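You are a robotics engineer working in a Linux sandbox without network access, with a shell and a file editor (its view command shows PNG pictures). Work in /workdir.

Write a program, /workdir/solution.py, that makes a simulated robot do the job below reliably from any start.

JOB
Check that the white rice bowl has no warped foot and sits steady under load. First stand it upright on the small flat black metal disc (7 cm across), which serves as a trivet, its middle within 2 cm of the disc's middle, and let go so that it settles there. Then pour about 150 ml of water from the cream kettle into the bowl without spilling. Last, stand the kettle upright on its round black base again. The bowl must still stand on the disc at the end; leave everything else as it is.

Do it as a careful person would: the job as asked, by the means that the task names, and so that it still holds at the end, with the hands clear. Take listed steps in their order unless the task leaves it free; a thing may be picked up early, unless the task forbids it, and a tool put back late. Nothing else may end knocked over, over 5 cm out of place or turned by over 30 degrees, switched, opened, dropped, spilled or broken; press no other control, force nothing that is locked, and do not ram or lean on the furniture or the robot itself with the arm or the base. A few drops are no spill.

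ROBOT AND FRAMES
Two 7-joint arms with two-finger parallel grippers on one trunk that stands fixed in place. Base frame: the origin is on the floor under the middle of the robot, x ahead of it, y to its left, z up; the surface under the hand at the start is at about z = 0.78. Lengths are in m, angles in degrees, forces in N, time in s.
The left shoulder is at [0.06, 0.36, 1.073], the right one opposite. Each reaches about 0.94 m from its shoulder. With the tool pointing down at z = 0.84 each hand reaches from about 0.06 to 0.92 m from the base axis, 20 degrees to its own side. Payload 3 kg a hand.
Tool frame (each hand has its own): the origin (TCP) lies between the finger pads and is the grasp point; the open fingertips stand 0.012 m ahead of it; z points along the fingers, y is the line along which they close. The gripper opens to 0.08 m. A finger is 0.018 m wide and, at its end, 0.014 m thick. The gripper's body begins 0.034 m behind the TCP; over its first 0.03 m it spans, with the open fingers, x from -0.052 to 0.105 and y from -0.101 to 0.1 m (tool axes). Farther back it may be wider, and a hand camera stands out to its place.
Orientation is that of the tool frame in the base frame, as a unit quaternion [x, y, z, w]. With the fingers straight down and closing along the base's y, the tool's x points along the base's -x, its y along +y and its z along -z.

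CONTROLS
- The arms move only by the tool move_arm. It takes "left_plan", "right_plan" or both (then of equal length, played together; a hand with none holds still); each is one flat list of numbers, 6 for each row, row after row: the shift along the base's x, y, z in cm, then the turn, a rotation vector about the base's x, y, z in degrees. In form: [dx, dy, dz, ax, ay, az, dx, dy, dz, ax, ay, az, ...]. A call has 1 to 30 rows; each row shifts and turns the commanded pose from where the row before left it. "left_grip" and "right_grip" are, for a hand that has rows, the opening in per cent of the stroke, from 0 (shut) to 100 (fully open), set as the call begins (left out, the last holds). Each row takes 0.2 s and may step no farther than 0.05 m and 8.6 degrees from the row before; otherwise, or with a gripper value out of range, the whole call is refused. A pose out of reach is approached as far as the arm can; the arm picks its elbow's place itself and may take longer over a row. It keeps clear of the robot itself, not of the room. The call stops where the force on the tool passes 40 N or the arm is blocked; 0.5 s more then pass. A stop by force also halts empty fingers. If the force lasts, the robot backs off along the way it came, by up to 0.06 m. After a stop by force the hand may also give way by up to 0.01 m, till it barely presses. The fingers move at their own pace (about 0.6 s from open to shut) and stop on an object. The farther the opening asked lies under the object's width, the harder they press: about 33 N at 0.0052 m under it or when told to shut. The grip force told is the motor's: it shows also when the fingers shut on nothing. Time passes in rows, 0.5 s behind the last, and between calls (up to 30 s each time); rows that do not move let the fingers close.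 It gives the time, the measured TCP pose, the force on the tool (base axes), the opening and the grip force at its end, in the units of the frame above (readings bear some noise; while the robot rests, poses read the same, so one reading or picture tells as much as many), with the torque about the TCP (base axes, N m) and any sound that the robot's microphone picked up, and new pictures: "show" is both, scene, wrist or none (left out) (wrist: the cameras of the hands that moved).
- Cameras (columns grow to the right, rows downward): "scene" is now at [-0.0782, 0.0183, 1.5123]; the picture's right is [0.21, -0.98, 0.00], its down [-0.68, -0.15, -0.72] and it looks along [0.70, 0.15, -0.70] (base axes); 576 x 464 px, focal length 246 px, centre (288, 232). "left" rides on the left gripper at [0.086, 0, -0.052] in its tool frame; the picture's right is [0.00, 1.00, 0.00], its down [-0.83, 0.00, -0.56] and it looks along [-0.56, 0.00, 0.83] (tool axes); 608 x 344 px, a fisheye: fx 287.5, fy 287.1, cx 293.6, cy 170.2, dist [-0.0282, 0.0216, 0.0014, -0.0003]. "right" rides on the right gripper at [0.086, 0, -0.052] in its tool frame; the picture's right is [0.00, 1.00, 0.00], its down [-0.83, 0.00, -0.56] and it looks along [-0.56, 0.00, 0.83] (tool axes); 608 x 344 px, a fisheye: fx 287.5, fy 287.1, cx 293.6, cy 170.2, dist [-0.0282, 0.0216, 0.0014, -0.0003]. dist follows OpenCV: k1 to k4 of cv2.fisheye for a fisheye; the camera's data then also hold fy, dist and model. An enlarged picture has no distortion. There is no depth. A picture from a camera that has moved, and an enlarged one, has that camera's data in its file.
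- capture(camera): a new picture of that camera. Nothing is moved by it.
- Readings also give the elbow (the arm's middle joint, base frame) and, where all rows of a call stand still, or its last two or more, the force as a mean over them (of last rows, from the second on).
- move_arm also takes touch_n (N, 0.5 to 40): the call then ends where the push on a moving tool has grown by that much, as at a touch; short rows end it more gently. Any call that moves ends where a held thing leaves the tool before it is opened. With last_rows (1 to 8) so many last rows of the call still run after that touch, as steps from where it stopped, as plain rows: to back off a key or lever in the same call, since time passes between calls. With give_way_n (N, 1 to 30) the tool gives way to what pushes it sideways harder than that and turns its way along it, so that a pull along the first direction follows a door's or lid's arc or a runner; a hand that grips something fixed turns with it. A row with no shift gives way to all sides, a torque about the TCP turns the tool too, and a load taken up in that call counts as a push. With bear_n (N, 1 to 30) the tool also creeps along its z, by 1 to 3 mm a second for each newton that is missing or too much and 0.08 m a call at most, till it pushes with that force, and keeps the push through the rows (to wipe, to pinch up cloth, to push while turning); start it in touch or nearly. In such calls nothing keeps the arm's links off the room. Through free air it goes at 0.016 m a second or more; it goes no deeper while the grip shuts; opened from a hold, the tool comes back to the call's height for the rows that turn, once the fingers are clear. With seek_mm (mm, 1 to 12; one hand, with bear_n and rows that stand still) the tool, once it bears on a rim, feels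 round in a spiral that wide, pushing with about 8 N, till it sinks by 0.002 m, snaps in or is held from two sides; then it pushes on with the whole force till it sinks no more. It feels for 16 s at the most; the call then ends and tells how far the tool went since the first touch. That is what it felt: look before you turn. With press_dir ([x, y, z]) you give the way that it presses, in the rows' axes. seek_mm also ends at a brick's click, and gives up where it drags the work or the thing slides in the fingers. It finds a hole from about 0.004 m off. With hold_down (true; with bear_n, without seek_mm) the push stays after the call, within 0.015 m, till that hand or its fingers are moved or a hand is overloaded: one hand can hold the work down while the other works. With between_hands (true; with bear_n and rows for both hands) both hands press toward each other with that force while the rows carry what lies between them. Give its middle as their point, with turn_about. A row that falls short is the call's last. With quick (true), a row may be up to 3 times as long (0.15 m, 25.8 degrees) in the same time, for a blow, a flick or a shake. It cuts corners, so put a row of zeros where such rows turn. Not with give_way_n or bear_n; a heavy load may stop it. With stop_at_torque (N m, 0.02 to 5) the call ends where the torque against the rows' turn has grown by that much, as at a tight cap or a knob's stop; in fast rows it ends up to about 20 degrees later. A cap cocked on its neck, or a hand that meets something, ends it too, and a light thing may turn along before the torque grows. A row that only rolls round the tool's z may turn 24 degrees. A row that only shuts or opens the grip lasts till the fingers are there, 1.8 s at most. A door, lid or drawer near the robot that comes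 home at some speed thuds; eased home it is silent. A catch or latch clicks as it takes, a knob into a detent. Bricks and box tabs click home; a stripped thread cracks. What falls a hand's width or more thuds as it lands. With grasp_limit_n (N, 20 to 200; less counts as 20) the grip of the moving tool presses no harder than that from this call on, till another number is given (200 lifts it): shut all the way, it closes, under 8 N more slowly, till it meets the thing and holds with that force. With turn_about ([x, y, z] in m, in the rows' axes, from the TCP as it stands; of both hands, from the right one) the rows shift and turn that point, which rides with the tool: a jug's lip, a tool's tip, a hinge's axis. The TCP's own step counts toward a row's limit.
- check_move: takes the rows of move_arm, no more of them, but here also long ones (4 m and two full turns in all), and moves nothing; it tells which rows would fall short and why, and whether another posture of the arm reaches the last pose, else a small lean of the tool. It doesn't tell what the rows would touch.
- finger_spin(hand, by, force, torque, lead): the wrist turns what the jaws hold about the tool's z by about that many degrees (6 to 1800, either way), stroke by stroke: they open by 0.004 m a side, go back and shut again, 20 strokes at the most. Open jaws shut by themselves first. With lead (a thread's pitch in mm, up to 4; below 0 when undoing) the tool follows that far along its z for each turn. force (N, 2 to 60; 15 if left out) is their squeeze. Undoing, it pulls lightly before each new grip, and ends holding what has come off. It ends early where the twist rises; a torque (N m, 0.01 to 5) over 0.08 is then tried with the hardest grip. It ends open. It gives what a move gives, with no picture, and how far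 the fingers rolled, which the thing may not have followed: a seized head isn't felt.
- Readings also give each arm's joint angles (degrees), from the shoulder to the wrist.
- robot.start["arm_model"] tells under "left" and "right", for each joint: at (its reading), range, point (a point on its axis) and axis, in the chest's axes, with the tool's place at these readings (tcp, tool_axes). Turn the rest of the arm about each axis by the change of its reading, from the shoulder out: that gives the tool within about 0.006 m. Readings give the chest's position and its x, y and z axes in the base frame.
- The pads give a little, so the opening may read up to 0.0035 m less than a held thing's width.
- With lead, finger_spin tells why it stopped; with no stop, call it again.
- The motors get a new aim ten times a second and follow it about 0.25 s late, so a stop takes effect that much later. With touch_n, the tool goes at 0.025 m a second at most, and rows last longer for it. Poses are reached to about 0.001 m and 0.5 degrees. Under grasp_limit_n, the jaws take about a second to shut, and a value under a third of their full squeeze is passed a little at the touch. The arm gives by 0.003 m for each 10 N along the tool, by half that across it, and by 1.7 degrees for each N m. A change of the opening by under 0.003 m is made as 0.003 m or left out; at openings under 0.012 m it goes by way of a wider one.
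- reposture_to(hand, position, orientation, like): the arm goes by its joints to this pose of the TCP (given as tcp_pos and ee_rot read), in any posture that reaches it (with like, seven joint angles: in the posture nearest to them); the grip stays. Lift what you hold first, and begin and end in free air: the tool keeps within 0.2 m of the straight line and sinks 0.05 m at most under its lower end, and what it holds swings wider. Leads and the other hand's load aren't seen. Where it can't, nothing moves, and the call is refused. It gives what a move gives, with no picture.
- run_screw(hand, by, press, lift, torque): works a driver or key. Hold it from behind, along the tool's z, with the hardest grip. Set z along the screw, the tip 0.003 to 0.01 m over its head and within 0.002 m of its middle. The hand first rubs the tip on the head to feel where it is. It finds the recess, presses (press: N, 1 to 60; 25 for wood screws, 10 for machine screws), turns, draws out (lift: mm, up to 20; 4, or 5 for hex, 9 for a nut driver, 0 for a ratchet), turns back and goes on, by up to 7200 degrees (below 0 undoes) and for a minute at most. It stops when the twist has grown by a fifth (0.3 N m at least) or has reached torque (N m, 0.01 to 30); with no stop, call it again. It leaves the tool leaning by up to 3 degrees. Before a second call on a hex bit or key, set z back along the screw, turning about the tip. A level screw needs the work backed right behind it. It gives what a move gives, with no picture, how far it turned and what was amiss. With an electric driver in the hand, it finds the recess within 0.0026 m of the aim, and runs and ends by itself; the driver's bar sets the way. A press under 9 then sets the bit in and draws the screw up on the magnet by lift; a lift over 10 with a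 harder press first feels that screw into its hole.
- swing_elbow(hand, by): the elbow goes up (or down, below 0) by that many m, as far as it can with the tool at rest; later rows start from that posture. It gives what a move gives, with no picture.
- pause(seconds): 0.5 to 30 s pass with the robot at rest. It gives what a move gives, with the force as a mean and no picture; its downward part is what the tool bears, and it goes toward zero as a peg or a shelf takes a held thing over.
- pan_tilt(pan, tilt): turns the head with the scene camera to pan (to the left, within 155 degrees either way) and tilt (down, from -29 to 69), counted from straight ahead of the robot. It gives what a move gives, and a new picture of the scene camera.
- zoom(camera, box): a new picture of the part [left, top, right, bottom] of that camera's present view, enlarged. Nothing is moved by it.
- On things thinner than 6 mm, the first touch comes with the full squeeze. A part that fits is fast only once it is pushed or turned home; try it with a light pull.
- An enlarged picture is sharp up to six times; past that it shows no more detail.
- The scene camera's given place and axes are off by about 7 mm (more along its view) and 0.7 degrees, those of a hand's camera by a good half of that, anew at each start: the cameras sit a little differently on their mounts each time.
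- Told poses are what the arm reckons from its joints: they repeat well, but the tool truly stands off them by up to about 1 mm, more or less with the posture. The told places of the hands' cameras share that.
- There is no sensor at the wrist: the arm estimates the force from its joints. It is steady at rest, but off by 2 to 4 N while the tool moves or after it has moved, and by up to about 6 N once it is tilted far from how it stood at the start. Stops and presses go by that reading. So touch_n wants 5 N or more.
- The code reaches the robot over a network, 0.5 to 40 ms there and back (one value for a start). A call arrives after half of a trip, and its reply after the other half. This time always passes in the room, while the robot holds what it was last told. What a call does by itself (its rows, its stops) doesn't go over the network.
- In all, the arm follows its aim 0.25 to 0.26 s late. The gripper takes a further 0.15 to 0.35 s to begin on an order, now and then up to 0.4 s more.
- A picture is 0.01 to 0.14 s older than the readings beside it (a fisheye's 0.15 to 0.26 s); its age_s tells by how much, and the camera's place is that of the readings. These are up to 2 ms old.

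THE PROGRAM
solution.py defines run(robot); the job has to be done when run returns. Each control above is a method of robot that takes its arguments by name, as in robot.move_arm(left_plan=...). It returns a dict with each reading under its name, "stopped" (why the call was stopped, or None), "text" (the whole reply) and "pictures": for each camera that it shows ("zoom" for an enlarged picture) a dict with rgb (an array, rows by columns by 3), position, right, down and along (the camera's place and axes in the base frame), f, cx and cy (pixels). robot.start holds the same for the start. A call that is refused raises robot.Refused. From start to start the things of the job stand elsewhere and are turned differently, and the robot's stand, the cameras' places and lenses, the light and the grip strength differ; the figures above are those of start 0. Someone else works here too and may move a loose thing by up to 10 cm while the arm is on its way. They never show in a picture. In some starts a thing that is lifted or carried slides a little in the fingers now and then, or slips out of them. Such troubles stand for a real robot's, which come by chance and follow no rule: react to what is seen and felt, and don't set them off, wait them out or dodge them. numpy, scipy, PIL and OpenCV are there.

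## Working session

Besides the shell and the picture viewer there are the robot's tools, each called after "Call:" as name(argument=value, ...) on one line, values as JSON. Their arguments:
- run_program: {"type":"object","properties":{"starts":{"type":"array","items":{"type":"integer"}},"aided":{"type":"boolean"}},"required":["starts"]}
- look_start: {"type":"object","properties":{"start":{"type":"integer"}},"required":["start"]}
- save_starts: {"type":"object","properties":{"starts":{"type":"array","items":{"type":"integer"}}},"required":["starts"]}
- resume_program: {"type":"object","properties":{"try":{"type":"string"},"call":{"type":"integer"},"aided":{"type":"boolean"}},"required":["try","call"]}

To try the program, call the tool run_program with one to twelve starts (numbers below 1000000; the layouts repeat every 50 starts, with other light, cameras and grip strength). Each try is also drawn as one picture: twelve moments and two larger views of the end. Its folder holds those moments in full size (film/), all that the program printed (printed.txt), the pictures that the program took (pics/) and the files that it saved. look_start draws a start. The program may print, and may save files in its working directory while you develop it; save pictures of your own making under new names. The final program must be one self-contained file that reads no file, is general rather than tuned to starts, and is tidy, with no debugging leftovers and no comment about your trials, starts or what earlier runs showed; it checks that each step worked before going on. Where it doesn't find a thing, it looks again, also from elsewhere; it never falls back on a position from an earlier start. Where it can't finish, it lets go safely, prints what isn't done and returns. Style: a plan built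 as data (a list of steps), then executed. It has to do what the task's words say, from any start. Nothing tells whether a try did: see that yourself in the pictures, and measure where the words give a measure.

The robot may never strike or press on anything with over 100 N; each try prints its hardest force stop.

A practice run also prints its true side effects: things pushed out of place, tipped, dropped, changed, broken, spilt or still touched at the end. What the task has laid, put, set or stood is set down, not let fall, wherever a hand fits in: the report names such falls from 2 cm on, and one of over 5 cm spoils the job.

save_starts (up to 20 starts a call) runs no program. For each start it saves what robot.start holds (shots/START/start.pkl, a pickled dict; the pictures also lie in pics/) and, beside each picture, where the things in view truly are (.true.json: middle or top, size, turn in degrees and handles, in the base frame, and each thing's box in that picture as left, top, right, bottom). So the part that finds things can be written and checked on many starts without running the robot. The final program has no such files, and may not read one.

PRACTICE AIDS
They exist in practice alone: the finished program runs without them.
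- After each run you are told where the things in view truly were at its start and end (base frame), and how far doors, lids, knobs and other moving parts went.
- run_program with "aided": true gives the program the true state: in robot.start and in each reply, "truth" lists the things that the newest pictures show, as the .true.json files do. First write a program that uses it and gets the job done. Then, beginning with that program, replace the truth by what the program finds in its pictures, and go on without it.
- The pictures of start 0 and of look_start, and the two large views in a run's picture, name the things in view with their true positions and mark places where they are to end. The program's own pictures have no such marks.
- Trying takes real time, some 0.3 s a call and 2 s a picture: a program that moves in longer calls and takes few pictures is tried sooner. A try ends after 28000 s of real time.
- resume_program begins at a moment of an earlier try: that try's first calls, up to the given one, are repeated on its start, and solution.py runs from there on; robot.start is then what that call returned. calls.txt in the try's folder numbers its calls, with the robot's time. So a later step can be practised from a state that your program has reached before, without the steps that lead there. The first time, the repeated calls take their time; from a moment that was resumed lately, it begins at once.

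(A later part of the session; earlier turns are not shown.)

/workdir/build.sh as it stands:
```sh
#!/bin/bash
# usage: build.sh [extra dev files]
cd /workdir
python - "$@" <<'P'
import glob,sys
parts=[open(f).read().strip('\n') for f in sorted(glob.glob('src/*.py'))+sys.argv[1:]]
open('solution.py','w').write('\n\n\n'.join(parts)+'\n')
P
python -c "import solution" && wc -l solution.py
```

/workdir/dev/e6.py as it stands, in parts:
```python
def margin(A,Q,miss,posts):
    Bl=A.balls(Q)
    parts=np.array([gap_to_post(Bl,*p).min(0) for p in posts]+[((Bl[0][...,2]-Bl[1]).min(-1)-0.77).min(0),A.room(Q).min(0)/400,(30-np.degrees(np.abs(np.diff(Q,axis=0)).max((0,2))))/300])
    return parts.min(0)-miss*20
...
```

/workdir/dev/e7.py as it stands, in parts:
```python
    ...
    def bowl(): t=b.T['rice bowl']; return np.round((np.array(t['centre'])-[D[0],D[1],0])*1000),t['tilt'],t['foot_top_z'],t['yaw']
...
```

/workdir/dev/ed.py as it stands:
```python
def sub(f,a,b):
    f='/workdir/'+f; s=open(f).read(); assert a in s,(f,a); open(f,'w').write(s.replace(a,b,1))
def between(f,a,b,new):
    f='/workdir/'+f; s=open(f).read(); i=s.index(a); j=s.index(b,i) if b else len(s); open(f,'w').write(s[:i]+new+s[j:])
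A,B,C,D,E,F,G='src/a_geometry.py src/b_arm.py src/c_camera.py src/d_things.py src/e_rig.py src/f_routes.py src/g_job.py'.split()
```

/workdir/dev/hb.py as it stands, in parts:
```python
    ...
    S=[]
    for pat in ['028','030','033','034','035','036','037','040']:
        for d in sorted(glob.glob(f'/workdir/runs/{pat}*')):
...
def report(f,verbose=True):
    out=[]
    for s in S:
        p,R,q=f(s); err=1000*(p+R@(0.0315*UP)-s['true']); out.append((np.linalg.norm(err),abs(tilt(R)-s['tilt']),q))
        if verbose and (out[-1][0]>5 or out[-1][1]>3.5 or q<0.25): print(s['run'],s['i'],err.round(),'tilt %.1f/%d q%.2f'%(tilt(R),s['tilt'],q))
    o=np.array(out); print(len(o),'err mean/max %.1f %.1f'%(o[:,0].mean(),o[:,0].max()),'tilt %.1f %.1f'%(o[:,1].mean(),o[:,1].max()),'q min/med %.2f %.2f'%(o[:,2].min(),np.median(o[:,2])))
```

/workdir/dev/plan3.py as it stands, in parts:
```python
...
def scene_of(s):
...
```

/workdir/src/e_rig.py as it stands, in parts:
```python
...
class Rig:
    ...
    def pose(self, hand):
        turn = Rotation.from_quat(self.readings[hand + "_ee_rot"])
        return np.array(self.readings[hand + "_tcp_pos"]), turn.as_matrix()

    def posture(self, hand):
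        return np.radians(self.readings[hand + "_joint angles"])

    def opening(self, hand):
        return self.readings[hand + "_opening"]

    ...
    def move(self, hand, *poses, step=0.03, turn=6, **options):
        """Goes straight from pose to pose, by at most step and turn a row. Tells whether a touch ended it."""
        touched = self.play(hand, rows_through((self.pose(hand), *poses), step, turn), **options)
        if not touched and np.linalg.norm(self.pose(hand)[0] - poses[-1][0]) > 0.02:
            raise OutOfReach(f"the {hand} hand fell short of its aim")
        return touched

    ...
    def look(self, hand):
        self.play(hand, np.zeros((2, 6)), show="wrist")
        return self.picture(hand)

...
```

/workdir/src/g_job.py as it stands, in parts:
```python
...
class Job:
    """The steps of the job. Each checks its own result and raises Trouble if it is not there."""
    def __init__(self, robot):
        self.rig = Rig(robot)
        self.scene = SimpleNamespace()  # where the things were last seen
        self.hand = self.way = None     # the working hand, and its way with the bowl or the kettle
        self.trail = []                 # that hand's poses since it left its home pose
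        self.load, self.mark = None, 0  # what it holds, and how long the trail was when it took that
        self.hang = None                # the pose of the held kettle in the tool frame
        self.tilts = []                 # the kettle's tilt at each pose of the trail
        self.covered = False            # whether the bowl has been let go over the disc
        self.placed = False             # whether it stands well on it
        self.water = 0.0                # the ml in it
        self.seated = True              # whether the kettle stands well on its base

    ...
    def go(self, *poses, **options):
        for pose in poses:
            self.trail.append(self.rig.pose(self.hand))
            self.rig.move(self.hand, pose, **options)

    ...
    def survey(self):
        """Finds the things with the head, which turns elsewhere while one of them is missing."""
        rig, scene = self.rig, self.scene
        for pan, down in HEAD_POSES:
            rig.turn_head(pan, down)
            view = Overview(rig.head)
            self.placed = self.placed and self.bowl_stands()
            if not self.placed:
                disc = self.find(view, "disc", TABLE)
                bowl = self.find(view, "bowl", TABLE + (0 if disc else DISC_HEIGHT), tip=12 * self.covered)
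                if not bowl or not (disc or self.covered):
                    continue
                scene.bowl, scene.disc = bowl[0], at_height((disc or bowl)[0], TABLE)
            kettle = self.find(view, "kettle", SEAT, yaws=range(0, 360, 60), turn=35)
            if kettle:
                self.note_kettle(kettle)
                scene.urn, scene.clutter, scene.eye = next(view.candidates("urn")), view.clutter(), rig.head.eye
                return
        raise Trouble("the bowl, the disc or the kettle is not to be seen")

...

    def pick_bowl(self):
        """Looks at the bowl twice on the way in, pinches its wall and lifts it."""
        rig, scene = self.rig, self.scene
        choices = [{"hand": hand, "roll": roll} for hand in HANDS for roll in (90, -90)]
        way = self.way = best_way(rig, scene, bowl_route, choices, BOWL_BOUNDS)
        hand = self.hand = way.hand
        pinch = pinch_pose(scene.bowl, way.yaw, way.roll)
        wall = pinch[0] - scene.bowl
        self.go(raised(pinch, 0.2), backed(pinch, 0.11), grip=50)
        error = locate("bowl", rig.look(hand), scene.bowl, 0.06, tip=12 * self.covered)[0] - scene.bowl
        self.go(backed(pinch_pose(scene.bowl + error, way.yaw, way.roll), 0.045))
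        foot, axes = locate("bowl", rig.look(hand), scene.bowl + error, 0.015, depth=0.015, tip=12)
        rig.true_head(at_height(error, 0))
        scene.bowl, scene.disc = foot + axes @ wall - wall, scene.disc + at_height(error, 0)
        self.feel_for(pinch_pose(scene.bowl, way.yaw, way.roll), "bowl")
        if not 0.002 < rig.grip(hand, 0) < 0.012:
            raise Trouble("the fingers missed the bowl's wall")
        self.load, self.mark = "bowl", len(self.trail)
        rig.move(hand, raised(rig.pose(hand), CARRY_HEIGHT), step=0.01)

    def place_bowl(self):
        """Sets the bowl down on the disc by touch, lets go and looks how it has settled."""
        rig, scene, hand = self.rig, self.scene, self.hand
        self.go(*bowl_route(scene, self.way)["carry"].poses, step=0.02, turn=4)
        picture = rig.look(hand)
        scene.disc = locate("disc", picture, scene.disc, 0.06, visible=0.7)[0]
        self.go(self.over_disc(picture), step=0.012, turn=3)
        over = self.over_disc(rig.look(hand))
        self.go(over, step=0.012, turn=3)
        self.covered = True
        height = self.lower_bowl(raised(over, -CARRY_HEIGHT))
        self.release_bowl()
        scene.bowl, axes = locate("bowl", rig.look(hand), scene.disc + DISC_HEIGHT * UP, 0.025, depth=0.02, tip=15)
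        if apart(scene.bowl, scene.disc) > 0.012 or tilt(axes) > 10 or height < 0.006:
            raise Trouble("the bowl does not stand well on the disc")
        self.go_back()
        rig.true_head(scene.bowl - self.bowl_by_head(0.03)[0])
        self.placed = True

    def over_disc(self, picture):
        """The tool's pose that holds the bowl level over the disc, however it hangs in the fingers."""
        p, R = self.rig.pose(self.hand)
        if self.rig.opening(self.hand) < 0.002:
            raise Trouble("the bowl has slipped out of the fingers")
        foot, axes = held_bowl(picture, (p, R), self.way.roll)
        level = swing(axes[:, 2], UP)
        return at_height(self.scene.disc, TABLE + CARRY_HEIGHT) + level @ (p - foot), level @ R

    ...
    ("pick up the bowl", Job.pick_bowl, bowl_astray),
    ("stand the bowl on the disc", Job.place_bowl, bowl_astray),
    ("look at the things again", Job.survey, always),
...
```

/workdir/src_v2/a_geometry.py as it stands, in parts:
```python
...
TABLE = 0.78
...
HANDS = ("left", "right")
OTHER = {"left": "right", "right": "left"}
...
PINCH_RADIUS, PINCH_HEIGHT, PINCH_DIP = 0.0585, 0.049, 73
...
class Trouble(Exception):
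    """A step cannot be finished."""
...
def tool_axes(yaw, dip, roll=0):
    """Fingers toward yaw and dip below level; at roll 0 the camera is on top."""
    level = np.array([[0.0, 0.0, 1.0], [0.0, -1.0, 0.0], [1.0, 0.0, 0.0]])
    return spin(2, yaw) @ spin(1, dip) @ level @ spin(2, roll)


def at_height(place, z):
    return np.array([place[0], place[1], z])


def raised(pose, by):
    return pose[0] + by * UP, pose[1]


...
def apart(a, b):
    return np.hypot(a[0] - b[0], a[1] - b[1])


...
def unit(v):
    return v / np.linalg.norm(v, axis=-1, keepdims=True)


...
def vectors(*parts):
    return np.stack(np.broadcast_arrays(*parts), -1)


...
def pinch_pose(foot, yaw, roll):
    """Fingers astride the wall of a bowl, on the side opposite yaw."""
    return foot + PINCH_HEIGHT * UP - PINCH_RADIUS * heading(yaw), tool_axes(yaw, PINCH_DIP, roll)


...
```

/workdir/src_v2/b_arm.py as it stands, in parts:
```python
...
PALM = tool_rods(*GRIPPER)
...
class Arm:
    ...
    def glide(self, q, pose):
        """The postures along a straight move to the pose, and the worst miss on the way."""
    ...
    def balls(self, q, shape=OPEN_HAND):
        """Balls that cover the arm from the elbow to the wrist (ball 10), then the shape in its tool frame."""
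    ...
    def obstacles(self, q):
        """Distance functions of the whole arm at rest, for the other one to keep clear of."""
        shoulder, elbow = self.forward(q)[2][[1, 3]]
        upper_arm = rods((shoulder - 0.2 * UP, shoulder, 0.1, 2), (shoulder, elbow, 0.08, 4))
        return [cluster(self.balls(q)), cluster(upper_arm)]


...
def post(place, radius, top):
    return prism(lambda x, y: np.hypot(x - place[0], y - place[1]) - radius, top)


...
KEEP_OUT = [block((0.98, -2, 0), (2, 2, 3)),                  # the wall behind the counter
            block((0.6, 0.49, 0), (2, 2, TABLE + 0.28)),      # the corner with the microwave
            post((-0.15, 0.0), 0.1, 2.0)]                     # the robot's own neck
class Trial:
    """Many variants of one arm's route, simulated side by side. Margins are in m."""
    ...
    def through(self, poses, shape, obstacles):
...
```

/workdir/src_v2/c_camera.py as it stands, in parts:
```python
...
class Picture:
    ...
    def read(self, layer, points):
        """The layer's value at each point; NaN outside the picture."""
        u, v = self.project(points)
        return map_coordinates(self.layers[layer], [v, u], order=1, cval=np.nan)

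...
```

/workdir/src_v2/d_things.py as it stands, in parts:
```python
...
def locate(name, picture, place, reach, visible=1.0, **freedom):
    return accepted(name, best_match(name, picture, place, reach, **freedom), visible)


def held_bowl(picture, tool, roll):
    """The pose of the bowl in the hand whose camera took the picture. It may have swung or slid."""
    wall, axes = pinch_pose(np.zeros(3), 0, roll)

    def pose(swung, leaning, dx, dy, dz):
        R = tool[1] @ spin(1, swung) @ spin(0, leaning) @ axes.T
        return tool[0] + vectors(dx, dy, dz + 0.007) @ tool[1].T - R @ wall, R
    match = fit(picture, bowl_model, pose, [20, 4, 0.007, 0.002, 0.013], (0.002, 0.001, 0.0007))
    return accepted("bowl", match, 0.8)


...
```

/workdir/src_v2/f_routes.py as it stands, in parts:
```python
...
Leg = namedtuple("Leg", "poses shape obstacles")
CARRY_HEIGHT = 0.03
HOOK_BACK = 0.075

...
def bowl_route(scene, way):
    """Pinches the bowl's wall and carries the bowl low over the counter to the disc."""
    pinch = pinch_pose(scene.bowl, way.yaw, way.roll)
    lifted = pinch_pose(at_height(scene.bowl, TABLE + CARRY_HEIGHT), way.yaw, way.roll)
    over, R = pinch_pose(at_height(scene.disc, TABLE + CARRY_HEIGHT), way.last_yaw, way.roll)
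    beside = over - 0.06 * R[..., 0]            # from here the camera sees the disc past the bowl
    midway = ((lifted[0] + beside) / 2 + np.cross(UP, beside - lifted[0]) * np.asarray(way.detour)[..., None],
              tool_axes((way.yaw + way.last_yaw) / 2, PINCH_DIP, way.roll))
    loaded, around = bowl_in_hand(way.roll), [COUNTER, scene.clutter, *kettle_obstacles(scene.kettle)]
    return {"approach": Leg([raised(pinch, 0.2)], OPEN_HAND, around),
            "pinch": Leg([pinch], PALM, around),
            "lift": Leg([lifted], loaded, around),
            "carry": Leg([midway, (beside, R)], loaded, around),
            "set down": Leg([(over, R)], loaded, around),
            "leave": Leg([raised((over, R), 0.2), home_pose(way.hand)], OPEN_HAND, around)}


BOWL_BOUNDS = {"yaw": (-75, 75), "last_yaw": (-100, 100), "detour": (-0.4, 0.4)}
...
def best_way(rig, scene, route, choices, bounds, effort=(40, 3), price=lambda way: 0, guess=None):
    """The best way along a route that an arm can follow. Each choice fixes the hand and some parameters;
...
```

```bash
cd /workdir; cat > /tmp/p1.py <<'E'
exec(open('/workdir/dev/ed.py').read())
sub(F,"CARRY_HEIGHT = 0.03\n","CARRY_HEIGHT = 0.04                             # of the bowl's foot: it clears the disc even after a slide\n")
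sub(D,"vectors(dx, dy, dz + 0.007)","vectors(dx, dy, dz + 0.009)")
sub(D,"[20, 4, 0.007, 0.002, 0.013]","[20, 4, 0.007, 0.002, 0.015]")
sub(G,"        self.covered = False            # whether the bowl has been let go over the disc\n        self.placed = False             # whether it stands well on it\n",
      "        self.handled = False            # whether the bowl has been lifted\n        self.placed = False             # whether it stands well on the disc\n")
sub(G,"""tip=12 * self.covered)
                if not bowl or not (disc or self.covered):
                    continue
""","""tip=12 * self.handled)
                covered = bowl and self.handled and apart(bowl[0], scene.disc) < 0.11
                if not bowl or not (disc or covered):
                    continue
""")
sub(G,"tip=12 * self.covered","tip=12 * self.handled")
sub(G,'''    def pick_bowl(self):
''','''    def crossing_price(self, way):
        """What it costs to carry the bowl across the disc to the place where the hand looks for it."""
        toward_camera = tool_axes(way.last_yaw, PINCH_DIP, way.roll)[..., 0]
        return 0.1 * (1 + toward_camera @ unit(self.scene.bowl - self.scene.disc))

    def pick_bowl(self):
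''')
sub(G,"best_way(rig, scene, bowl_route, choices, BOWL_BOUNDS)","best_way(rig, scene, bowl_route, choices, BOWL_BOUNDS, price=self.crossing_price)")
between(G,'''        self.load, self.mark = "bowl", len(self.trail)''','''        picture = rig.look(hand)
        scene.disc = locate("disc"''','''        self.load, self.mark, self.handled = "bowl", len(self.trail), True
        rig.move(hand, *bowl_route(scene, way)["lift"].poses, step=0.01)

    def bowl_in_fingers(self, picture):
        if self.rig.opening(self.hand) < 0.002:
            raise Trouble("the bowl has slipped out of the fingers")
        return held_bowl(picture, self.rig.pose(self.hand), self.way.roll)

    def carry_bowl(self):
        """Brings the bowl beside the disc. The hand goes higher by as much as the bowl slides down in it."""
        for place, axes in bowl_route(self.scene, self.way)["carry"].poses:
            foot = self.bowl_in_fingers(self.rig.look(self.hand))[0]
            here = raised(self.rig.pose(self.hand), TABLE + CARRY_HEIGHT - foot[2])
            self.go(here, (at_height(place, here[0][2]), axes), step=0.02, turn=4)

    def place_bowl(self):
        """Sets the bowl down on the disc by touch, lets go and looks how it has settled."""
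        rig, scene, hand = self.rig, self.scene, self.hand
''')
sub(G,"        self.covered = True\n","")
sub(G,'''        if self.rig.opening(self.hand) < 0.002:
            raise Trouble("the bowl has slipped out of the fingers")
        foot, axes = held_bowl(picture, (p, R), self.way.roll)
''','''        foot, axes = self.bowl_in_fingers(picture)
''')
sub(G,'''    ("stand the bowl on the disc", Job''','''    ("carry the bowl to the disc", Job.carry_bowl, bowl_astray),
    ("stand the bowl on the disc", Job''')
E
python /tmp/p1.py; ./build.sh; python dev/unused.py; awk 'length>120' src/*.py; grep -n covered src/g_job.py; cat dev/plan5.py; cat dev/s2.py; cat dev/an.py
```

```text
1298 solution.py
unused {'__init__', '_'}
undefined set()
always {'job'}
84:                covered = bowl and self.handled and apart(bowl[0], scene.disc) < 0.11
85:                if not bowl or not (disc or covered):
s_=open('/workdir/dev/plan3.py').read().split("if __name__")[0].replace('''src.replace("    _, margin, arguments = max(found)"''','''src.replace("            self.q = track[-1]","            self.q = track[-1]; DBG and print(np.round(pose[0].ravel(),2),np.round(margins[:,0]*1000).astype(int),np.degrees(self.q[0]).round().astype(int))").replace("XXXX"''')
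exec(s_); DBG=0; np.set_printoptions(linewidth=200,suppress=True)
def explain(rig,scene,route,a):
    global DBG; DBG=1; hand=a[0]; other=HANDS[hand=='left']; print(a[0],np.round(a[1:],2),'wall micro neck urn other other2 | leg obstacles | own joints slack jump miss')
    room = KEEP_OUT + [post(scene.urn, 0.16, TABLE + 0.44), *rig.arms[other].obstacles(rig.posture(other))]
    t=Trial(rig.arms[hand], rig.posture(hand),1)
    for poses,shape,ob in route(scene,*a): t.through(poses,shape,room+ob)
    DBG=0
s=int(sys.argv[1]); rig,L,sc=scene_of(s); rig.reaches=lambda *a:True
for w in sys.argv[2:]:
    if w=='k': explain(rig,sc,kettle_route,best_route(rig,sc,kettle_route,[(h,) for h in HANDS],KETTLE_BOUNDS,160,12,lambda spout,*f:0.001*(abs(wrap(spout-90))+abs(f[-2]-spout)+abs(f[-1]))))
    if w=='t': explain(rig,sc,twist_route,best_route(rig,sc,twist_route,[(h,-45) for h in HANDS],TWIST_BOUNDS))
    if w=='b': sc.bowl=at_height(L['B'],TABLE); explain(rig,sc,bowl_route,best_route(rig,sc,bowl_route,[(h, roll) for h in HANDS for roll in (90, -90)], BOWL_BOUNDS))
exec(open('/workdir/dev/an.py').read())
for pat in sys.argv[1:]:
    E=fits(pat)
    for run in sorted({e['run'] for e in E}):
        R=[e for e in E if e['run']==run]; G=log(run); T=R[-1]['T']; out=run
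        if T:
            b,d,k,kb=(T.get(n) for n in('rice bowl','burner cap','kettle','kettle base'))
            foot=np.array(k['handles'][0])-0.125*heading(k['yaw'])
            out+=' bowl %.0fmm/%d° kettle %smm/%d° z%.3f'%(1000*apart(b['centre'],d['centre']),b['tilt'],'%.0f'%(1000*apart(foot,kb['centre'])) if kb else '?',k['tilt'],k['centre'][2])
        W=[e for e in R if e['tag']=='water']
        st=[i for i,e in enumerate(W) if 'pour_to' not in e['line']]
        f=lambda e:'None' if e['result'] is None else '%.0f'%e['result']
        def dp(e):
            h=min(HANDS,key=lambda h:e['rd'][h+'_tcp_pos'][2]); return dip_of(tool(e['rd'],h)[1])
        on=next((e for e in W if e['result']),None)
        if on: out+=' onset d%.0f/%s'%(dp(on),on['T']['kettle']['tilt'] if T else '')
        out+=' '+' ; '.join('%s d%.0f => %s'%(','.join(f(e) for e in W[max(i-4,0):i]),dp(W[i-1]),f(W[i])) for i in st)
        out+=' | '+' '.join(n[1][0]+':'+n[2][0]+('%.0f'%n[3][0] if n[1][0]!='b' else '') for n in G['notes'] if len(n)==4)
        kq=[e['q'] for e in R if 'pour_to' in e['line'] and 'q' in e]
        if kq: out+=' kq%.2f'%min(kq)
        print(out)
        for e in R:
            if 'q' in e and e['hand'] and 'pour_to' not in e['line'] and (np.abs(e['err']).max()>0.007 or e['q']<0.25): print('   ',show(e))
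            if 'q' in e and not e['hand'] and 'find' not in e['line'] and e['q']<0.4: print('   ',show(e))
exec(open('/workdir/dev/v0.py').read())
import os
MODELS=lambda t:globals()[t+'_model']
class Lazy(Picture):
    def __init__(s,data,eye,axes): s.data,s.eye,s.axes=data,eye,axes
    def __getattr__(s,n):
        if n!='layers': raise AttributeError(n)
        s.layers=Picture(s.data).layers; return s.layers
def fits(pattern):
    out=[]
    for d in sorted(glob.glob(f'/workdir/runs/{pattern}*')):
        name=os.path.basename(d)
        try: G=log(name)
        except Exception: continue
        cache={}
        for i,e in enumerate(G['log']):
            if 'axes' not in e: continue
            k=id(e['pic'])
            if k not in cache:
                P=Lazy(e['pic'],e['eye'],e['axes']); cache[k]=P
            e['P']=cache[k]; e['run']=name; e['i']=i; e['hand']=e['pic'].get('model')=='fisheye'; T=e['T']; out.append(e)
            if e['tag']=='water' or not T: continue
            p,R,e['q']=e['result']; n={'bowl':'rice bowl','disc':'burner cap','base':'kettle base','kettle':'kettle'}[e['tag']]
            if n not in T: e['err']=np.full(3,np.nan); e['tilt']=-1; continue
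            t=T[n]; c=np.array(t['centre']); e['tilt']=t['tilt']; e['true']=c
            if e['tag']=='bowl': e['err']=p+R@(0.0315*UP)-c
            elif e['tag']=='kettle': e['err']=p+R@BAR-np.array(t['handles'][0]); e['dyaw']=wrap(bearing(R[:,0])-t['yaw']-180); e['true']=np.array(t['handles'][0])-0.125*heading(t['yaw'])-0.113*UP
            else: e['err']=(p-c)*(1,1,0)
    return out
def show(e): return '%s %2d %-24s %-6s %s n%d q%.2f err %-16s tilt %4.1f/%d%s'%(e['run'][:3]+e['run'][9:].rjust(4),e['i'],e['line'][-24:],e['tag'],'H' if e['hand'] else 'z',np.count_nonzero(e['spans']),e['q'],' '.join('%4.0f'%x for x in e['err']*1000),tilt(e['result'][1]),e['tilt'],' yaw %.1f'%e['dyaw'] if 'dyaw' in e else '')
def sheet(E,cols=4,w=460,h=300,crop=False):
    mont([fitsq(overlay(e['P'],MODELS(e['tag']),*e['result'][:2],2,crop),w,h) for e in E],'/tmp/m.png',cols,labels=['%s %d %.2f'%(e['run'][9:],e['i'],e['q']) for e in E])
```

```bash
cd /workdir; cat dev/plan3.py; cat dev/v0.py | head -40; ls shots | tr '\n' ' '
```

```text
import sys,pickle,time,types; sys.path.insert(0,'/workdir/dev')
src=''.join(open('/workdir/src/'+f).read()+'\n\n' for f in ('a_geometry.py','b_arm.py','c_camera.py','f_routes.py'))
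exec(src.replace("    _, margin, arguments = max(found)","    _, margin, arguments = max(found); print(' ',*['%s%.0f'%(f[2][0][0],1000*f[1]) for f in found],arguments[0][0],np.round([arguments[i] for i in(1,-2,-1)]).tolist(),end='')"))
from layouts import layout
def scene_of(s):
    st=pickle.load(open(f'/workdir/shots/{s}/start.pkl','rb')); L=layout(s)
    arms={h:Arm(st,h) for h in HANDS}; q={}
    for h in HANDS:
        q0=np.radians(st[h+'_joint angles'])[None]; hp=home_pose(h)
        q0=arms[h].glide(q0,(np.array([0.38,st[h+'_tcp_pos'][1],1.28]),hp[1]))[0][-1]; q[h]=arms[h].glide(q0,hp)[0][-1,0]
    rig=types.SimpleNamespace(arms=arms,posture=lambda h:q[h])
    mug=L['T'].get('mug'); mugs=[post(mug['centre'],0.055,0.875)] if mug else []
    mugs.append(block((0.83,L['K'][1]+0.2,0),(2,2,0.875))); mugs.append(post(L['off']+[0.43,0.72],0.11,0.85))
    return rig,L,types.SimpleNamespace(bowl=at_height(L['D'],TABLE+0.016),disc=at_height(L['D'],TABLE),kettle=L['K'],spout=90,urn=L['U'],eye=np.array(st['pictures']['scene']['position']),clutter=lambda p:np.min([m(p) for m in mugs],0))
def visible(rig,sc,a):
    arm=rig.arms[a[0]]; q=rig.posture(a[0])[None]; out=[]
    for poses,shape,_ in kettle_route(sc,*a):
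        for pose in poses:
            q=arm.glide(q,pose)[0][-1]; c,r=arm.balls(q,shape); c=c[0]
            pts=sc.bowl+ring(0.052,0.038,36); v=unit(sc.eye-pts); far=(pts-sc.bowl)[:,:2]@unit((sc.bowl-sc.eye)[:2])>-0.02
            d=np.linalg.norm(np.cross(c[None]-pts[:,None],v[:,None]),axis=-1)
            out.append(((d>r).all(1))[far].mean())
    return np.round(out[-4:],1).tolist()
if __name__=='__main__':
  for s in map(int,sys.argv[1:]):
    rig,L,sc=scene_of(s); t0=time.time()
    print(s,L['D'][:2].round(2),L['K'][:2].round(2),end='')
    try:
        a=best_route(rig,sc,kettle_route,[(h,) for h in HANDS],KETTLE_BOUNDS,160,12,lambda spout,*f:0.001*(abs(wrap(spout-90))+abs(f[-2]-spout)+abs(f[-1])))
        print('',visible(rig,sc,a),end='')
    except Trouble as e: print('TROUBLE',e,end='')
    print(' %.0fs'%(time.time()-t0),flush=True)
import sys,pickle,glob,time; sys.path.insert(0,'/workdir/dev')
exec('\n\n'.join(open(f).read() for f in sorted(glob.glob('/workdir/src/*.py'))))
from layouts import layout
from mont import mont
from logs import log
np.set_printoptions(precision=4,suppress=True,linewidth=200)
def start(s): return pickle.load(open(f'/workdir/shots/{s}/start.pkl','rb'))
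def tool(st,h): return np.array(st[h+'_tcp_pos']),Rotation.from_quat(st[h+'_ee_rot']).as_matrix()
def overlay(pic,model,p,R,scale=2,crop=True):
    im=cv2.resize(np.asarray(pic.data['rgb'])[:,:,::-1],None,fx=scale,fy=scale,interpolation=cv2.INTER_CUBIC); U=[]
    for (pts,n),layer,step in model((pic.eye-p)@R):
        u,v=pic.project(p+pts@R.T)
        for a,b in zip(u,v):
            c=(int(round((a+.5)*scale*16-8)),int(round((b+.5)*scale*16-8))); cv2.circle(im,c,16,(0,0,255) if layer=='bright' else (0,200,0),-1,cv2.LINE_AA,4); U.append((a,b))
    if crop:
        U=np.array(U)*scale; lo=np.maximum(U.min(0)-15,0).astype(int); hi=(U.max(0)+15).astype(int); im=im[lo[1]:hi[1],lo[0]:hi[0]]
    return im
ALL=list(range(40))+list(range(51,90,2))
def entries(run):
    G=log(run); st=G['start']; M={h:mount_error(Picture(st['pictures'][h]),tool(st,h)) for h in HANDS}
    for e in G['log']:
        e['run']=run; e['hand']=None; sh=0
        if e['pic'].get('model')=='fisheye':
            e['hand']=h=min(HANDS,key=lambda h:np.linalg.norm(np.subtract(e['rd'][h+'_tcp_pos'],e['pic']['position']))); e['tool']=tool(e['rd'],h); sh=e['tool'][1]@M[h]
        e['P']=Picture(e['pic'],sh); T=e['T']; k=T['kettle']
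        e['K']=at_height(np.array(k['handles'][0])-0.125*heading(k['yaw']),SEAT); e['spout']=wrap(k['yaw']+180)
        e['B']=np.array(T['rice bowl']['centre']); e['D']=at_height(T['burner cap']['centre'],TABLE)
    return G['log']
def fitsq(im,w=460,h=340):
    s=min(w/im.shape[1],h/im.shape[0]); return cv2.resize(im,None,fx=s,fy=s,interpolation=cv2.INTER_AREA)
0 1 10 11 12 13 14 15 16 17 18 19 2 20 21 22 23 24 25 26 27 28 29 3 30 31 32 33 34 35 36 37 38 39 4 5 51 53 55 57 59 6 61 63 65 67 69 7 71 73 75 77 79 8 81 83 85 87 89 9 
```

```bash
cd /workdir; cat > dev/plan6.py <<'E'
exec(open('/workdir/dev/v0.py').read())
import types
s_=open('/workdir/dev/plan3.py').read(); exec(s_[s_.index('def scene_of'):s_.index('def visible')])
def seg(a,b,c):
    a,b,c=(np.array(x[:2]) for x in(a,b,c)); t=np.clip((c-a)@(b-a)/((b-a)@(b-a)),0,1); return np.linalg.norm(a+t*(b-a)-c)
for s in map(int,sys.argv[1:]):
    rig,L,sc=scene_of(s); rig.reaches=lambda *a:True; sc.bowl=at_height(L['B'],TABLE); out='%2d %s %s'%(s,L['B'][:2].round(2),L['D'][:2].round(2))
    job=types.SimpleNamespace(scene=sc)
    for price in (lambda w:0, lambda w:Job.crossing_price(job,w)):
        t0=time.time()
        w=best_way(rig,sc,bowl_route,[{"hand":h,"roll":r} for h in HANDS for r in(90,-90)],BOWL_BOUNDS,price=price)
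        legs=bowl_route(sc,w); wall,ax=pinch_pose(np.zeros(3),0,w.roll)
        c=[p-R@ax.T@wall for p,R in legs['lift'].poses+legs['carry'].poses]
        other=OTHER[w.hand]; room=KEEP_OUT+[post(sc.urn,0.16,TABLE+0.44),*rig.arms[other].obstacles(rig.posture(other))]
        t=Trial(rig.arms[w.hand],rig.posture(w.hand),1)
        for leg in legs.values(): t.through(leg.poses,leg.shape,room+leg.obstacles)
        out+=' | %s%4d y%4.0f>%4.0f m%3.0f c%.2f pass %2.0f minx %.2f'%(w.hand[0],w.roll,w.yaw,w.last_yaw,1000*t.margin[0],t.cost[0],1000*min(seg(c[0],c[1],sc.disc),seg(c[1],c[2],sc.disc)),min(x[0] for x in c))
    print(out,flush=True)
E
export OMP_NUM_THREADS=1; (python dev/plan6.py $(seq 0 19) > /tmp/a.txt 2>&1 &  python dev/plan6.py $(seq 20 39) > /tmp/b.txt 2>&1; wait); cat /tmp/a.txt /tmp/b.txt
```

```text
 0 [0.59 0.11] [0.38 0.33] | r  90 y  12>  49 m 52 c0.03 pass  8 minx 0.33 | r -90 y  65>  67 m 48 c0.03 pass 60 minx 0.43
 1 [0.64 0.24] [0.33 0.41] | r -90 y  75>  94 m 53 c0.03 pass 60 minx 0.39 | r -90 y  58>  81 m 45 c0.03 pass 60 minx 0.39
 2 [0.61 0.17] [0.37 0.13] | l -90 y  35>  54 m 48 c0.02 pass 60 minx 0.42 | l -90 y  34>  97 m 50 c0.03 pass 60 minx 0.43
 3 [0.62 0.13] [0.48 0.11] | l  90 y -75>-100 m 58 c0.02 pass 60 minx 0.54 | l  90 y -75> -86 m 58 c0.02 pass 60 minx 0.54
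 4 [0.56 0.11] [ 0.38 -0.14] | l -90 y  45>   0 m 58 c0.02 pass 39 minx 0.38 | r  90 y  -2> -52 m 46 c0.03 pass 60 minx 0.43
 5 [0.61 0.22] [0.43 0.04] | l  90 y -62> -99 m 35 c0.05 pass 60 minx 0.49 | r  90 y  28> -39 m 35 c0.06 pass 60 minx 0.47
 6 [0.54 0.24] [0.37 0.04] | l -90 y  75>  49 m 56 c0.02 pass 60 minx 0.42 | r  90 y   5> -39 m 58 c0.03 pass 60 minx 0.41
 7 [ 0.73 -0.04] [0.5  0.33] | l -90 y   6>  87 m 21 c0.30 pass 60 minx 0.55 | l -90 y   7>  58 m 21 c0.30 pass 60 minx 0.55
 8 [0.65 0.33] [0.4  0.28] | l -90 y  54>  97 m 38 c0.04 pass 60 minx 0.46 | l -90 y  55>  99 m 38 c0.04 pass 60 minx 0.46
 9 [0.78 0.2 ] [0.36 0.29] | l -90 y  22> 100 m -8 c1.67 pass 60 minx 0.42 | l -90 y  22> 100 m -8 c1.67 pass 60 minx 0.42
10 [ 0.67 -0.05] [ 0.42 -0.04] | r  90 y -30> -36 m 51 c0.02 pass 60 minx 0.46 | l  90 y -75> -93 m 51 c0.03 pass 60 minx 0.48
11 [0.66 0.04] [0.34 0.04] | l -90 y   9>  24 m 42 c0.03 pass 60 minx 0.37 | r  90 y -35> -88 m 42 c0.03 pass 60 minx 0.40
12 [0.57 0.08] [0.37 0.21] | l -90 y  46>  87 m 49 c0.02 pass 60 minx 0.43 | r -90 y  70>  69 m 43 c0.03 pass 60 minx 0.43
13 [ 0.65 -0.08] [0.54 0.22] | l -90 y  16>  60 m 59 c0.02 pass 60 minx 0.59 | l -90 y   8>  23 m 49 c0.03 pass 60 minx 0.56
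14 [0.57 0.42] [0.34 0.39] | l  90 y -37>-100 m 18 c0.75 pass 60 minx 0.40 | l  90 y -43>-100 m 18 c0.76 pass 60 minx 0.40
15 [0.42 0.21] [0.42 0.01] | r  90 y  16> -19 m 56 c0.03 pass 60 minx 0.41 | r  90 y  23>  -0 m 53 c0.03 pass 60 minx 0.41
16 [0.61 0.14] [0.44 0.17] | l  90 y -75>-100 m 50 c0.02 pass 60 minx 0.50 | l -90 y  55>  77 m 57 c0.02 pass 60 minx 0.49
17 [0.57 0.23] [0.41 0.19] | l -90 y  69>  68 m 53 c0.02 pass 60 minx 0.47 | l -90 y  75> 100 m 57 c0.02 pass 60 minx 0.47
18 [0.64 0.04] [ 0.4  -0.12] | l -90 y  40>  15 m 58 c0.02 pass 56 minx 0.42 | r  90 y -15> -55 m 57 c0.03 pass 60 minx 0.45
19 [0.53 0.3 ] [0.44 0.45] | l -90 y  75>  99 m 41 c0.03 pass 60 minx 0.50 | l -90 y  67>  94 m 42 c0.03 pass 60 minx 0.49
20 [0.72 0.13] [0.46 0.32] | l -90 y  29>  76 m 47 c0.02 pass 60 minx 0.52 | l -90 y  26>  70 m 46 c0.02 pass 60 minx 0.52
21 [ 0.64 -0.03] [ 0.42 -0.15] | l  90 y -69> -98 m 59 c0.02 pass 60 minx 0.48 | r  90 y -31> -62 m 56 c0.02 pass 60 minx 0.47
22 [0.72 0.11] [0.41 0.29] | l -90 y  24>  92 m 45 c0.03 pass 60 minx 0.47 | r -90 y  47>  62 m 42 c0.04 pass 60 minx 0.47
23 [0.62 0.07] [0.32 0.22] | r  90 y  16>  44 m 48 c0.03 pass 27 minx 0.28 | r -90 y  46>  76 m 44 c0.04 pass 60 minx 0.38
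24 [0.62 0.25] [0.33 0.32] | r -90 y  71>  97 m 49 c0.03 pass 60 minx 0.39 | r -90 y  71>  80 m 50 c0.03 pass 60 minx 0.39
25 [ 0.66 -0.09] [ 0.46 -0.1 ] | r  90 y -34> -48 m 53 c0.02 pass 60 minx 0.51 | l  90 y -74> -87 m 51 c0.03 pass 60 minx 0.52
26 [0.62 0.17] [0.38 0.46] | l  90 y -72>-100 m 26 c0.21 pass 60 minx 0.44 | l  90 y -75>-100 m 26 c0.21 pass 60 minx 0.44
27 [0.49 0.23] [0.46 0.42] | l -90 y  70>  85 m 45 c0.02 pass 60 minx 0.49 | l -90 y  64>  81 m 44 c0.02 pass 60 minx 0.49
28 [0.59 0.14] [0.37 0.38] | r -90 y  75>  86 m 58 c0.03 pass 60 minx 0.43 | r -90 y  75>  61 m 54 c0.03 pass 60 minx 0.43
29 [0.68 0.09] [0.48 0.18] | l  90 y -75>-100 m 48 c0.02 pass 60 minx 0.54 | l -90 y  40>  66 m 58 c0.02 pass 60 minx 0.54
30 [0.64 0.19] [0.41 0.06] | l  90 y -71>-100 m 58 c0.02 pass 60 minx 0.47 | r  90 y  -8> -56 m 57 c0.03 pass 60 minx 0.46
31 [0.67 0.1 ] [0.43 0.34] | l -90 y  28>  97 m 46 c0.02 pass 60 minx 0.49 | l  90 y -75>-100 m 45 c0.02 pass 60 minx 0.49
32 [0.55 0.02] [0.35 0.31] | r  90 y   6>  61 m 47 c0.03 pass 14 minx 0.30 | r -90 y  42>  79 m 28 c0.15 pass 60 minx 0.41
33 [0.68 0.02] [ 0.5  -0.15] | l -90 y  26>  -3 m 59 c0.02 pass 37 minx 0.50 | r  90 y -17> -47 m 58 c0.02 pass 60 minx 0.55
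34 [0.61 0.11] [0.48 0.38] | l -90 y  35>  78 m 50 c0.02 pass 60 minx 0.54 | l -90 y  32>  66 m 44 c0.02 pass 60 minx 0.54
35 [0.51 0.06] [0.36 0.21] | l -90 y  56>  94 m 49 c0.02 pass 60 minx 0.42 | l -90 y  45>  84 m 42 c0.03 pass 60 minx 0.42
36 [0.66 0.06] [0.48 0.29] | l -90 y  36>  78 m 58 c0.02 pass 60 minx 0.53 | l -90 y  34>  59 m 46 c0.02 pass 60 minx 0.53
37 [0.55 0.1 ] [ 0.32 -0.12] | l -90 y  51>  12 m 58 c0.02 pass 52 minx 0.33 | r  90 y  -3> -59 m 46 c0.03 pass 60 minx 0.37
38 [0.43 0.22] [0.37 0.05] | l -90 y  75>  49 m 48 c0.03 pass 48 minx 0.42 | r  90 y   7> -18 m 57 c0.03 pass 60 minx 0.39
39 [0.68 0.03] [0.44 0.16] | l  90 y -75>-100 m 53 c0.02 pass 60 minx 0.50 | l -90 y  31>  62 m 58 c0.02 pass 60 minx 0.49
```

```bash
cd /workdir; cat > dev/plan7.py <<'E'
exec(open('/workdir/dev/v0.py').read())
import types
s_=open('/workdir/dev/plan3.py').read(); exec(s_[s_.index('def scene_of'):s_.index('def visible')])
def explain(rig,sc,route,w):
    other=OTHER[w.hand]; room=KEEP_OUT+[post(sc.urn,0.16,TABLE+0.44),*rig.arms[other].obstacles(rig.posture(other))]
    arm=rig.arms[w.hand]; q=rig.posture(w.hand)[None]; print(w); print('wall micro neck urn other other2 | counter clutter kettle lid')
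    for name,leg in route(sc,w).items():
        for pose in leg.poses:
            track,miss=arm.glide(q,pose); q=track[-1]; c,r=arm.balls(track[1:],leg.shape)
            G=[(d(c)-r).min(0)[0] for d in room+leg.obstacles]
            print(name,' '.join('%d(%d)'%(1000*g.min(),g.argmin()) for g in G),'miss %.1f'%(1000*miss[0]),'room %.0f'%np.degrees(np.minimum(track[1:]-arm.low,arm.high-track[1:]).min()),'slack %.0f'%(1000*(arm.span-np.linalg.norm(c[:,:,10]-arm.points[1],axis=-1).max())))
for s in map(int,sys.argv[1:]):
    rig,L,sc=scene_of(s); rig.reaches=lambda *a:True; sc.bowl=at_height(L['B'],TABLE); print(s,L['B'],L['D'],L['K'],L['U'],L['T'].get('mug'))
    job=types.SimpleNamespace(scene=sc)
    w=best_way(rig,sc,bowl_route,[{"hand":h,"roll":r} for h in HANDS for r in(90,-90)],BOWL_BOUNDS,price=lambda w:Job.crossing_price(job,w))
    explain(rig,sc,bowl_route,w)
E
export OMP_NUM_THREADS=1; python dev/plan7.py 9 14 7; ls shots/9/pics
```

```text
9 [0.775 0.202 0.812] [0.363 0.291 0.788] [ 0.88  -0.092  0.796] [ 0.691 -0.51 ] None
namespace(hand='left', roll=-90, yaw=np.float64(22.601498663942976), last_yaw=np.float64(100.0), detour=np.float64(0.4))
wall micro neck urn other other2 | counter clutter kettle lid
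approach 176(20) 143(23) 172(1) 429(14) 545(8) 508(1) 234(22) 168(23) 173(23) 222(14) miss 0.0 room 41 slack 150
pinch 176(20) 206(21) 277(0) 429(14) 558(7) 477(1) 66(16) 38(20) 98(14) 173(14) miss 0.0 room 29 slack 161
lift 141(29) 206(21) 296(0) 429(14) 564(1) 484(1) 85(25) -8(29) 99(14) 173(14) miss 0.0 room 33 slack 165
carry 201(29) 237(23) 201(1) 361(14) 483(7) 386(8) 84(22) 51(29) 108(14) 182(14) miss 0.1 room 34 slack 198
carry 387(28) 192(29) 198(1) 409(16) 514(7) 402(9) 85(23) 237(28) 206(14) 280(14) miss 0.1 room 23 slack 291
set down 511(14) 244(29) 218(1) 526(16) 592(11) 432(9) 84(28) 310(22) 366(14) 440(14) miss 0.1 room 14 slack 426
leave 511(14) 278(20) 243(1) 526(16) 539(11) 435(9) 140(22) 382(20) 374(14) 444(14) miss 0.2 room 16 slack 358
leave 521(14) 274(23) 298(7) 576(16) 581(9) 508(16) 311(22) 403(23) 443(16) 506(16) miss 0.1 room 26 slack 235
14 [0.566 0.415 0.812] [0.337 0.394 0.788] [ 0.828 -0.092  0.796] [ 0.691 -0.51 ] {'name': 'mug', 'centre': [0.751, 0.392, 0.828], 'size': [0.117, 0.078, 0.095], 'yaw': -80.0, 'tilt': 0, 'foot_top_z': [0.78, 0.875], 'handles': [[0.761, 0.341, 0.834]], 'box': [495, 151, 551, 212]}
namespace(hand='left', roll=90, yaw=np.float64(-38.785297879519206), last_yaw=np.float64(-100.0), detour=np.float64(0.18642117576211786))
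wall micro neck urn other other2 | counter clutter kettle lid
approach 384(16) 59(17) 106(0) 712(9) 534(1) 525(1) 234(23) 209(22) 429(16) 495(16) miss 0.0 room 30 slack 282
pinch 384(16) 36(14) 212(0) 695(9) 620(1) 575(1) 66(20) 108(16) 399(9) 470(9) miss 0.3 room 18 slack 349
lift 347(23) 18(24) 271(0) 698(9) 655(1) 595(1) 85(27) 66(23) 372(29) 447(29) miss 0.0 room 23 slack 359
carry 372(23) 44(14) 244(0) 677(22) 644(1) 587(1) 84(27) 88(23) 367(22) 442(22) miss 0.0 room 20 slack 370
carry 451(14) 72(14) 223(0) 686(22) 634(0) 586(1) 84(27) 108(20) 395(23) 470(23) miss 0.0 room 16 slack 401
set down 537(14) 157(14) 188(0) 745(23) 607(0) 574(1) 85(23) 107(20) 489(23) 564(23) miss 0.1 room 7 slack 466
leave 537(14) 157(14) 91(0) 764(9) 519(1) 507(1) 140(23) 146(20) 527(16) 600(16) miss 0.2 room 9 slack 394
leave 545(14) 235(14) 61(0) 786(9) 494(1) 482(1) 329(23) 296(23) 581(16) 643(16) miss 0.1 room 26 slack 252
7 [ 0.734 -0.045  0.812] [0.495 0.332 0.788] [ 0.84  -0.236  0.796] [ 0.741 -0.56 ] {'name': 'mug', 'centre': [0.763, 0.248, 0.828], 'size': [0.117, 0.078, 0.095], 'yaw': -80.0, 'tilt': 0, 'foot_top_z': [0.78, 0.875], 'handles': [[0.773, 0.197, 0.834]], 'box': [519, 157, 575, 218]}
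namespace(hand='left', roll=-90, yaw=np.float64(6.795539259826257), last_yaw=np.float64(44.56122214743792), detour=np.float64(0.4))
wall micro neck urn other other2 | counter clutter kettle lid
approach 218(20) 220(23) 200(1) 264(14) 364(9) 390(8) 234(22) 189(23) 100(23) 156(23) miss 0.1 room 39 slack 94
pinch 218(20) 369(2) 222(1) 264(14) 391(8) 367(6) 66(16) 75(20) 51(20) 126(20) miss 0.0 room 37 slack 105
lift 179(22) 379(2) 234(1) 264(14) 424(7) 369(7) 85(25) 29(22) 20(28) 95(28) miss 0.0 room 40 slack 109
carry 233(22) 379(23) 152(1) 292(14) 420(1) 317(9) 85(26) 83(22) 69(29) 144(29) miss 0.1 room 30 slack 159
carry 375(29) 145(23) 167(1) 441(14) 447(1) 360(9) 85(25) 108(29) 268(28) 343(28) miss 0.0 room 23 slack 327
set down 418(29) 124(22) 243(1) 637(14) 547(1) 529(9) 85(25) 161(29) 424(14) 499(14) miss 0.5 room 16 slack 417
leave 455(20) 161(20) 292(1) 637(14) 607(9) 527(9) 140(22) 230(23) 432(14) 502(14) miss 0.4 room 17 slack 367
leave 486(20) 186(20) 320(1) 694(14) 621(9) 571(16) 318(22) 350(23) 539(14) 597(14) miss 0.1 room 26 slack 239
000_left.json
000_left.png
000_left.true.json
000_right.json
000_right.png
000_right.true.json
000_scene.json
000_scene.png
000_scene.true.json
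```

```bash
cd /workdir; python - <<'E'
exec(open('/workdir/dev/ed.py').read())
sub(F,'"lift": Leg([lifted], loaded, around)','"lift": Leg([lifted], PALM, around)')
E
./build.sh dev/shim.py; export OMP_NUM_THREADS=1; rm -f /tmp/hb.pkl; cat > /tmp/hb2.py <<'E'
exec(open('/workdir/dev/hb.py').read())
report(lambda s:(*held_bowl(s['P'],s['tool'],s['roll']),1))
E
sed -i "s/'037','040'/'037','040','041'/" dev/hb.py; time python /tmp/hb2.py
```

```text
1362 solution.py
028_start100 11 [-4. -3.  5.] tilt 0.7/1 q1.00
028_start101 11 [-3. -5.  3.] tilt 1.0/1 q1.00
028_start101 12 [-4. -2.  3.] tilt 2.8/2 q1.00
028_start104 11 [-4.  2.  4.] tilt 0.6/1 q1.00
028_start105 12 [-2.  4.  3.] tilt 2.5/2 q1.00
028_start106 11 [-5. -0.  2.] tilt 0.9/1 q1.00
030_start109 11 [-6. -6.  4.] tilt 1.4/1 q1.00
030_start137 11 [-3.  2.  3.] tilt 0.5/1 q1.00
030_start137 12 [-5.  3.  5.] tilt 1.5/1 q1.00
033_start105 12 [-3.  4.  3.] tilt 2.9/2 q1.00
034_start109 11 [-5. -6.  3.] tilt 1.5/0 q1.00
034_start118 11 [-6.  4.  2.] tilt 1.1/2 q1.00
035_start112 22 [-4. -1.  5.] tilt 1.4/0 q1.00
035_start114 12 [-1.  4.  4.] tilt 2.2/1 q1.00
035_start123 12 [-4. -1.  3.] tilt 4.2/4 q1.00
040_start102 39 [-4. -2.  3.] tilt 1.3/0 q1.00
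040_start125 23 [-4.  1.  3.] tilt 0.4/0 q1.00
112 err mean/max 3.5 9.0 tilt 0.5 1.5 q min/med 1.00 1.00
real	0m40.824s
user	0m37.631s
sys	0m2.458s
```

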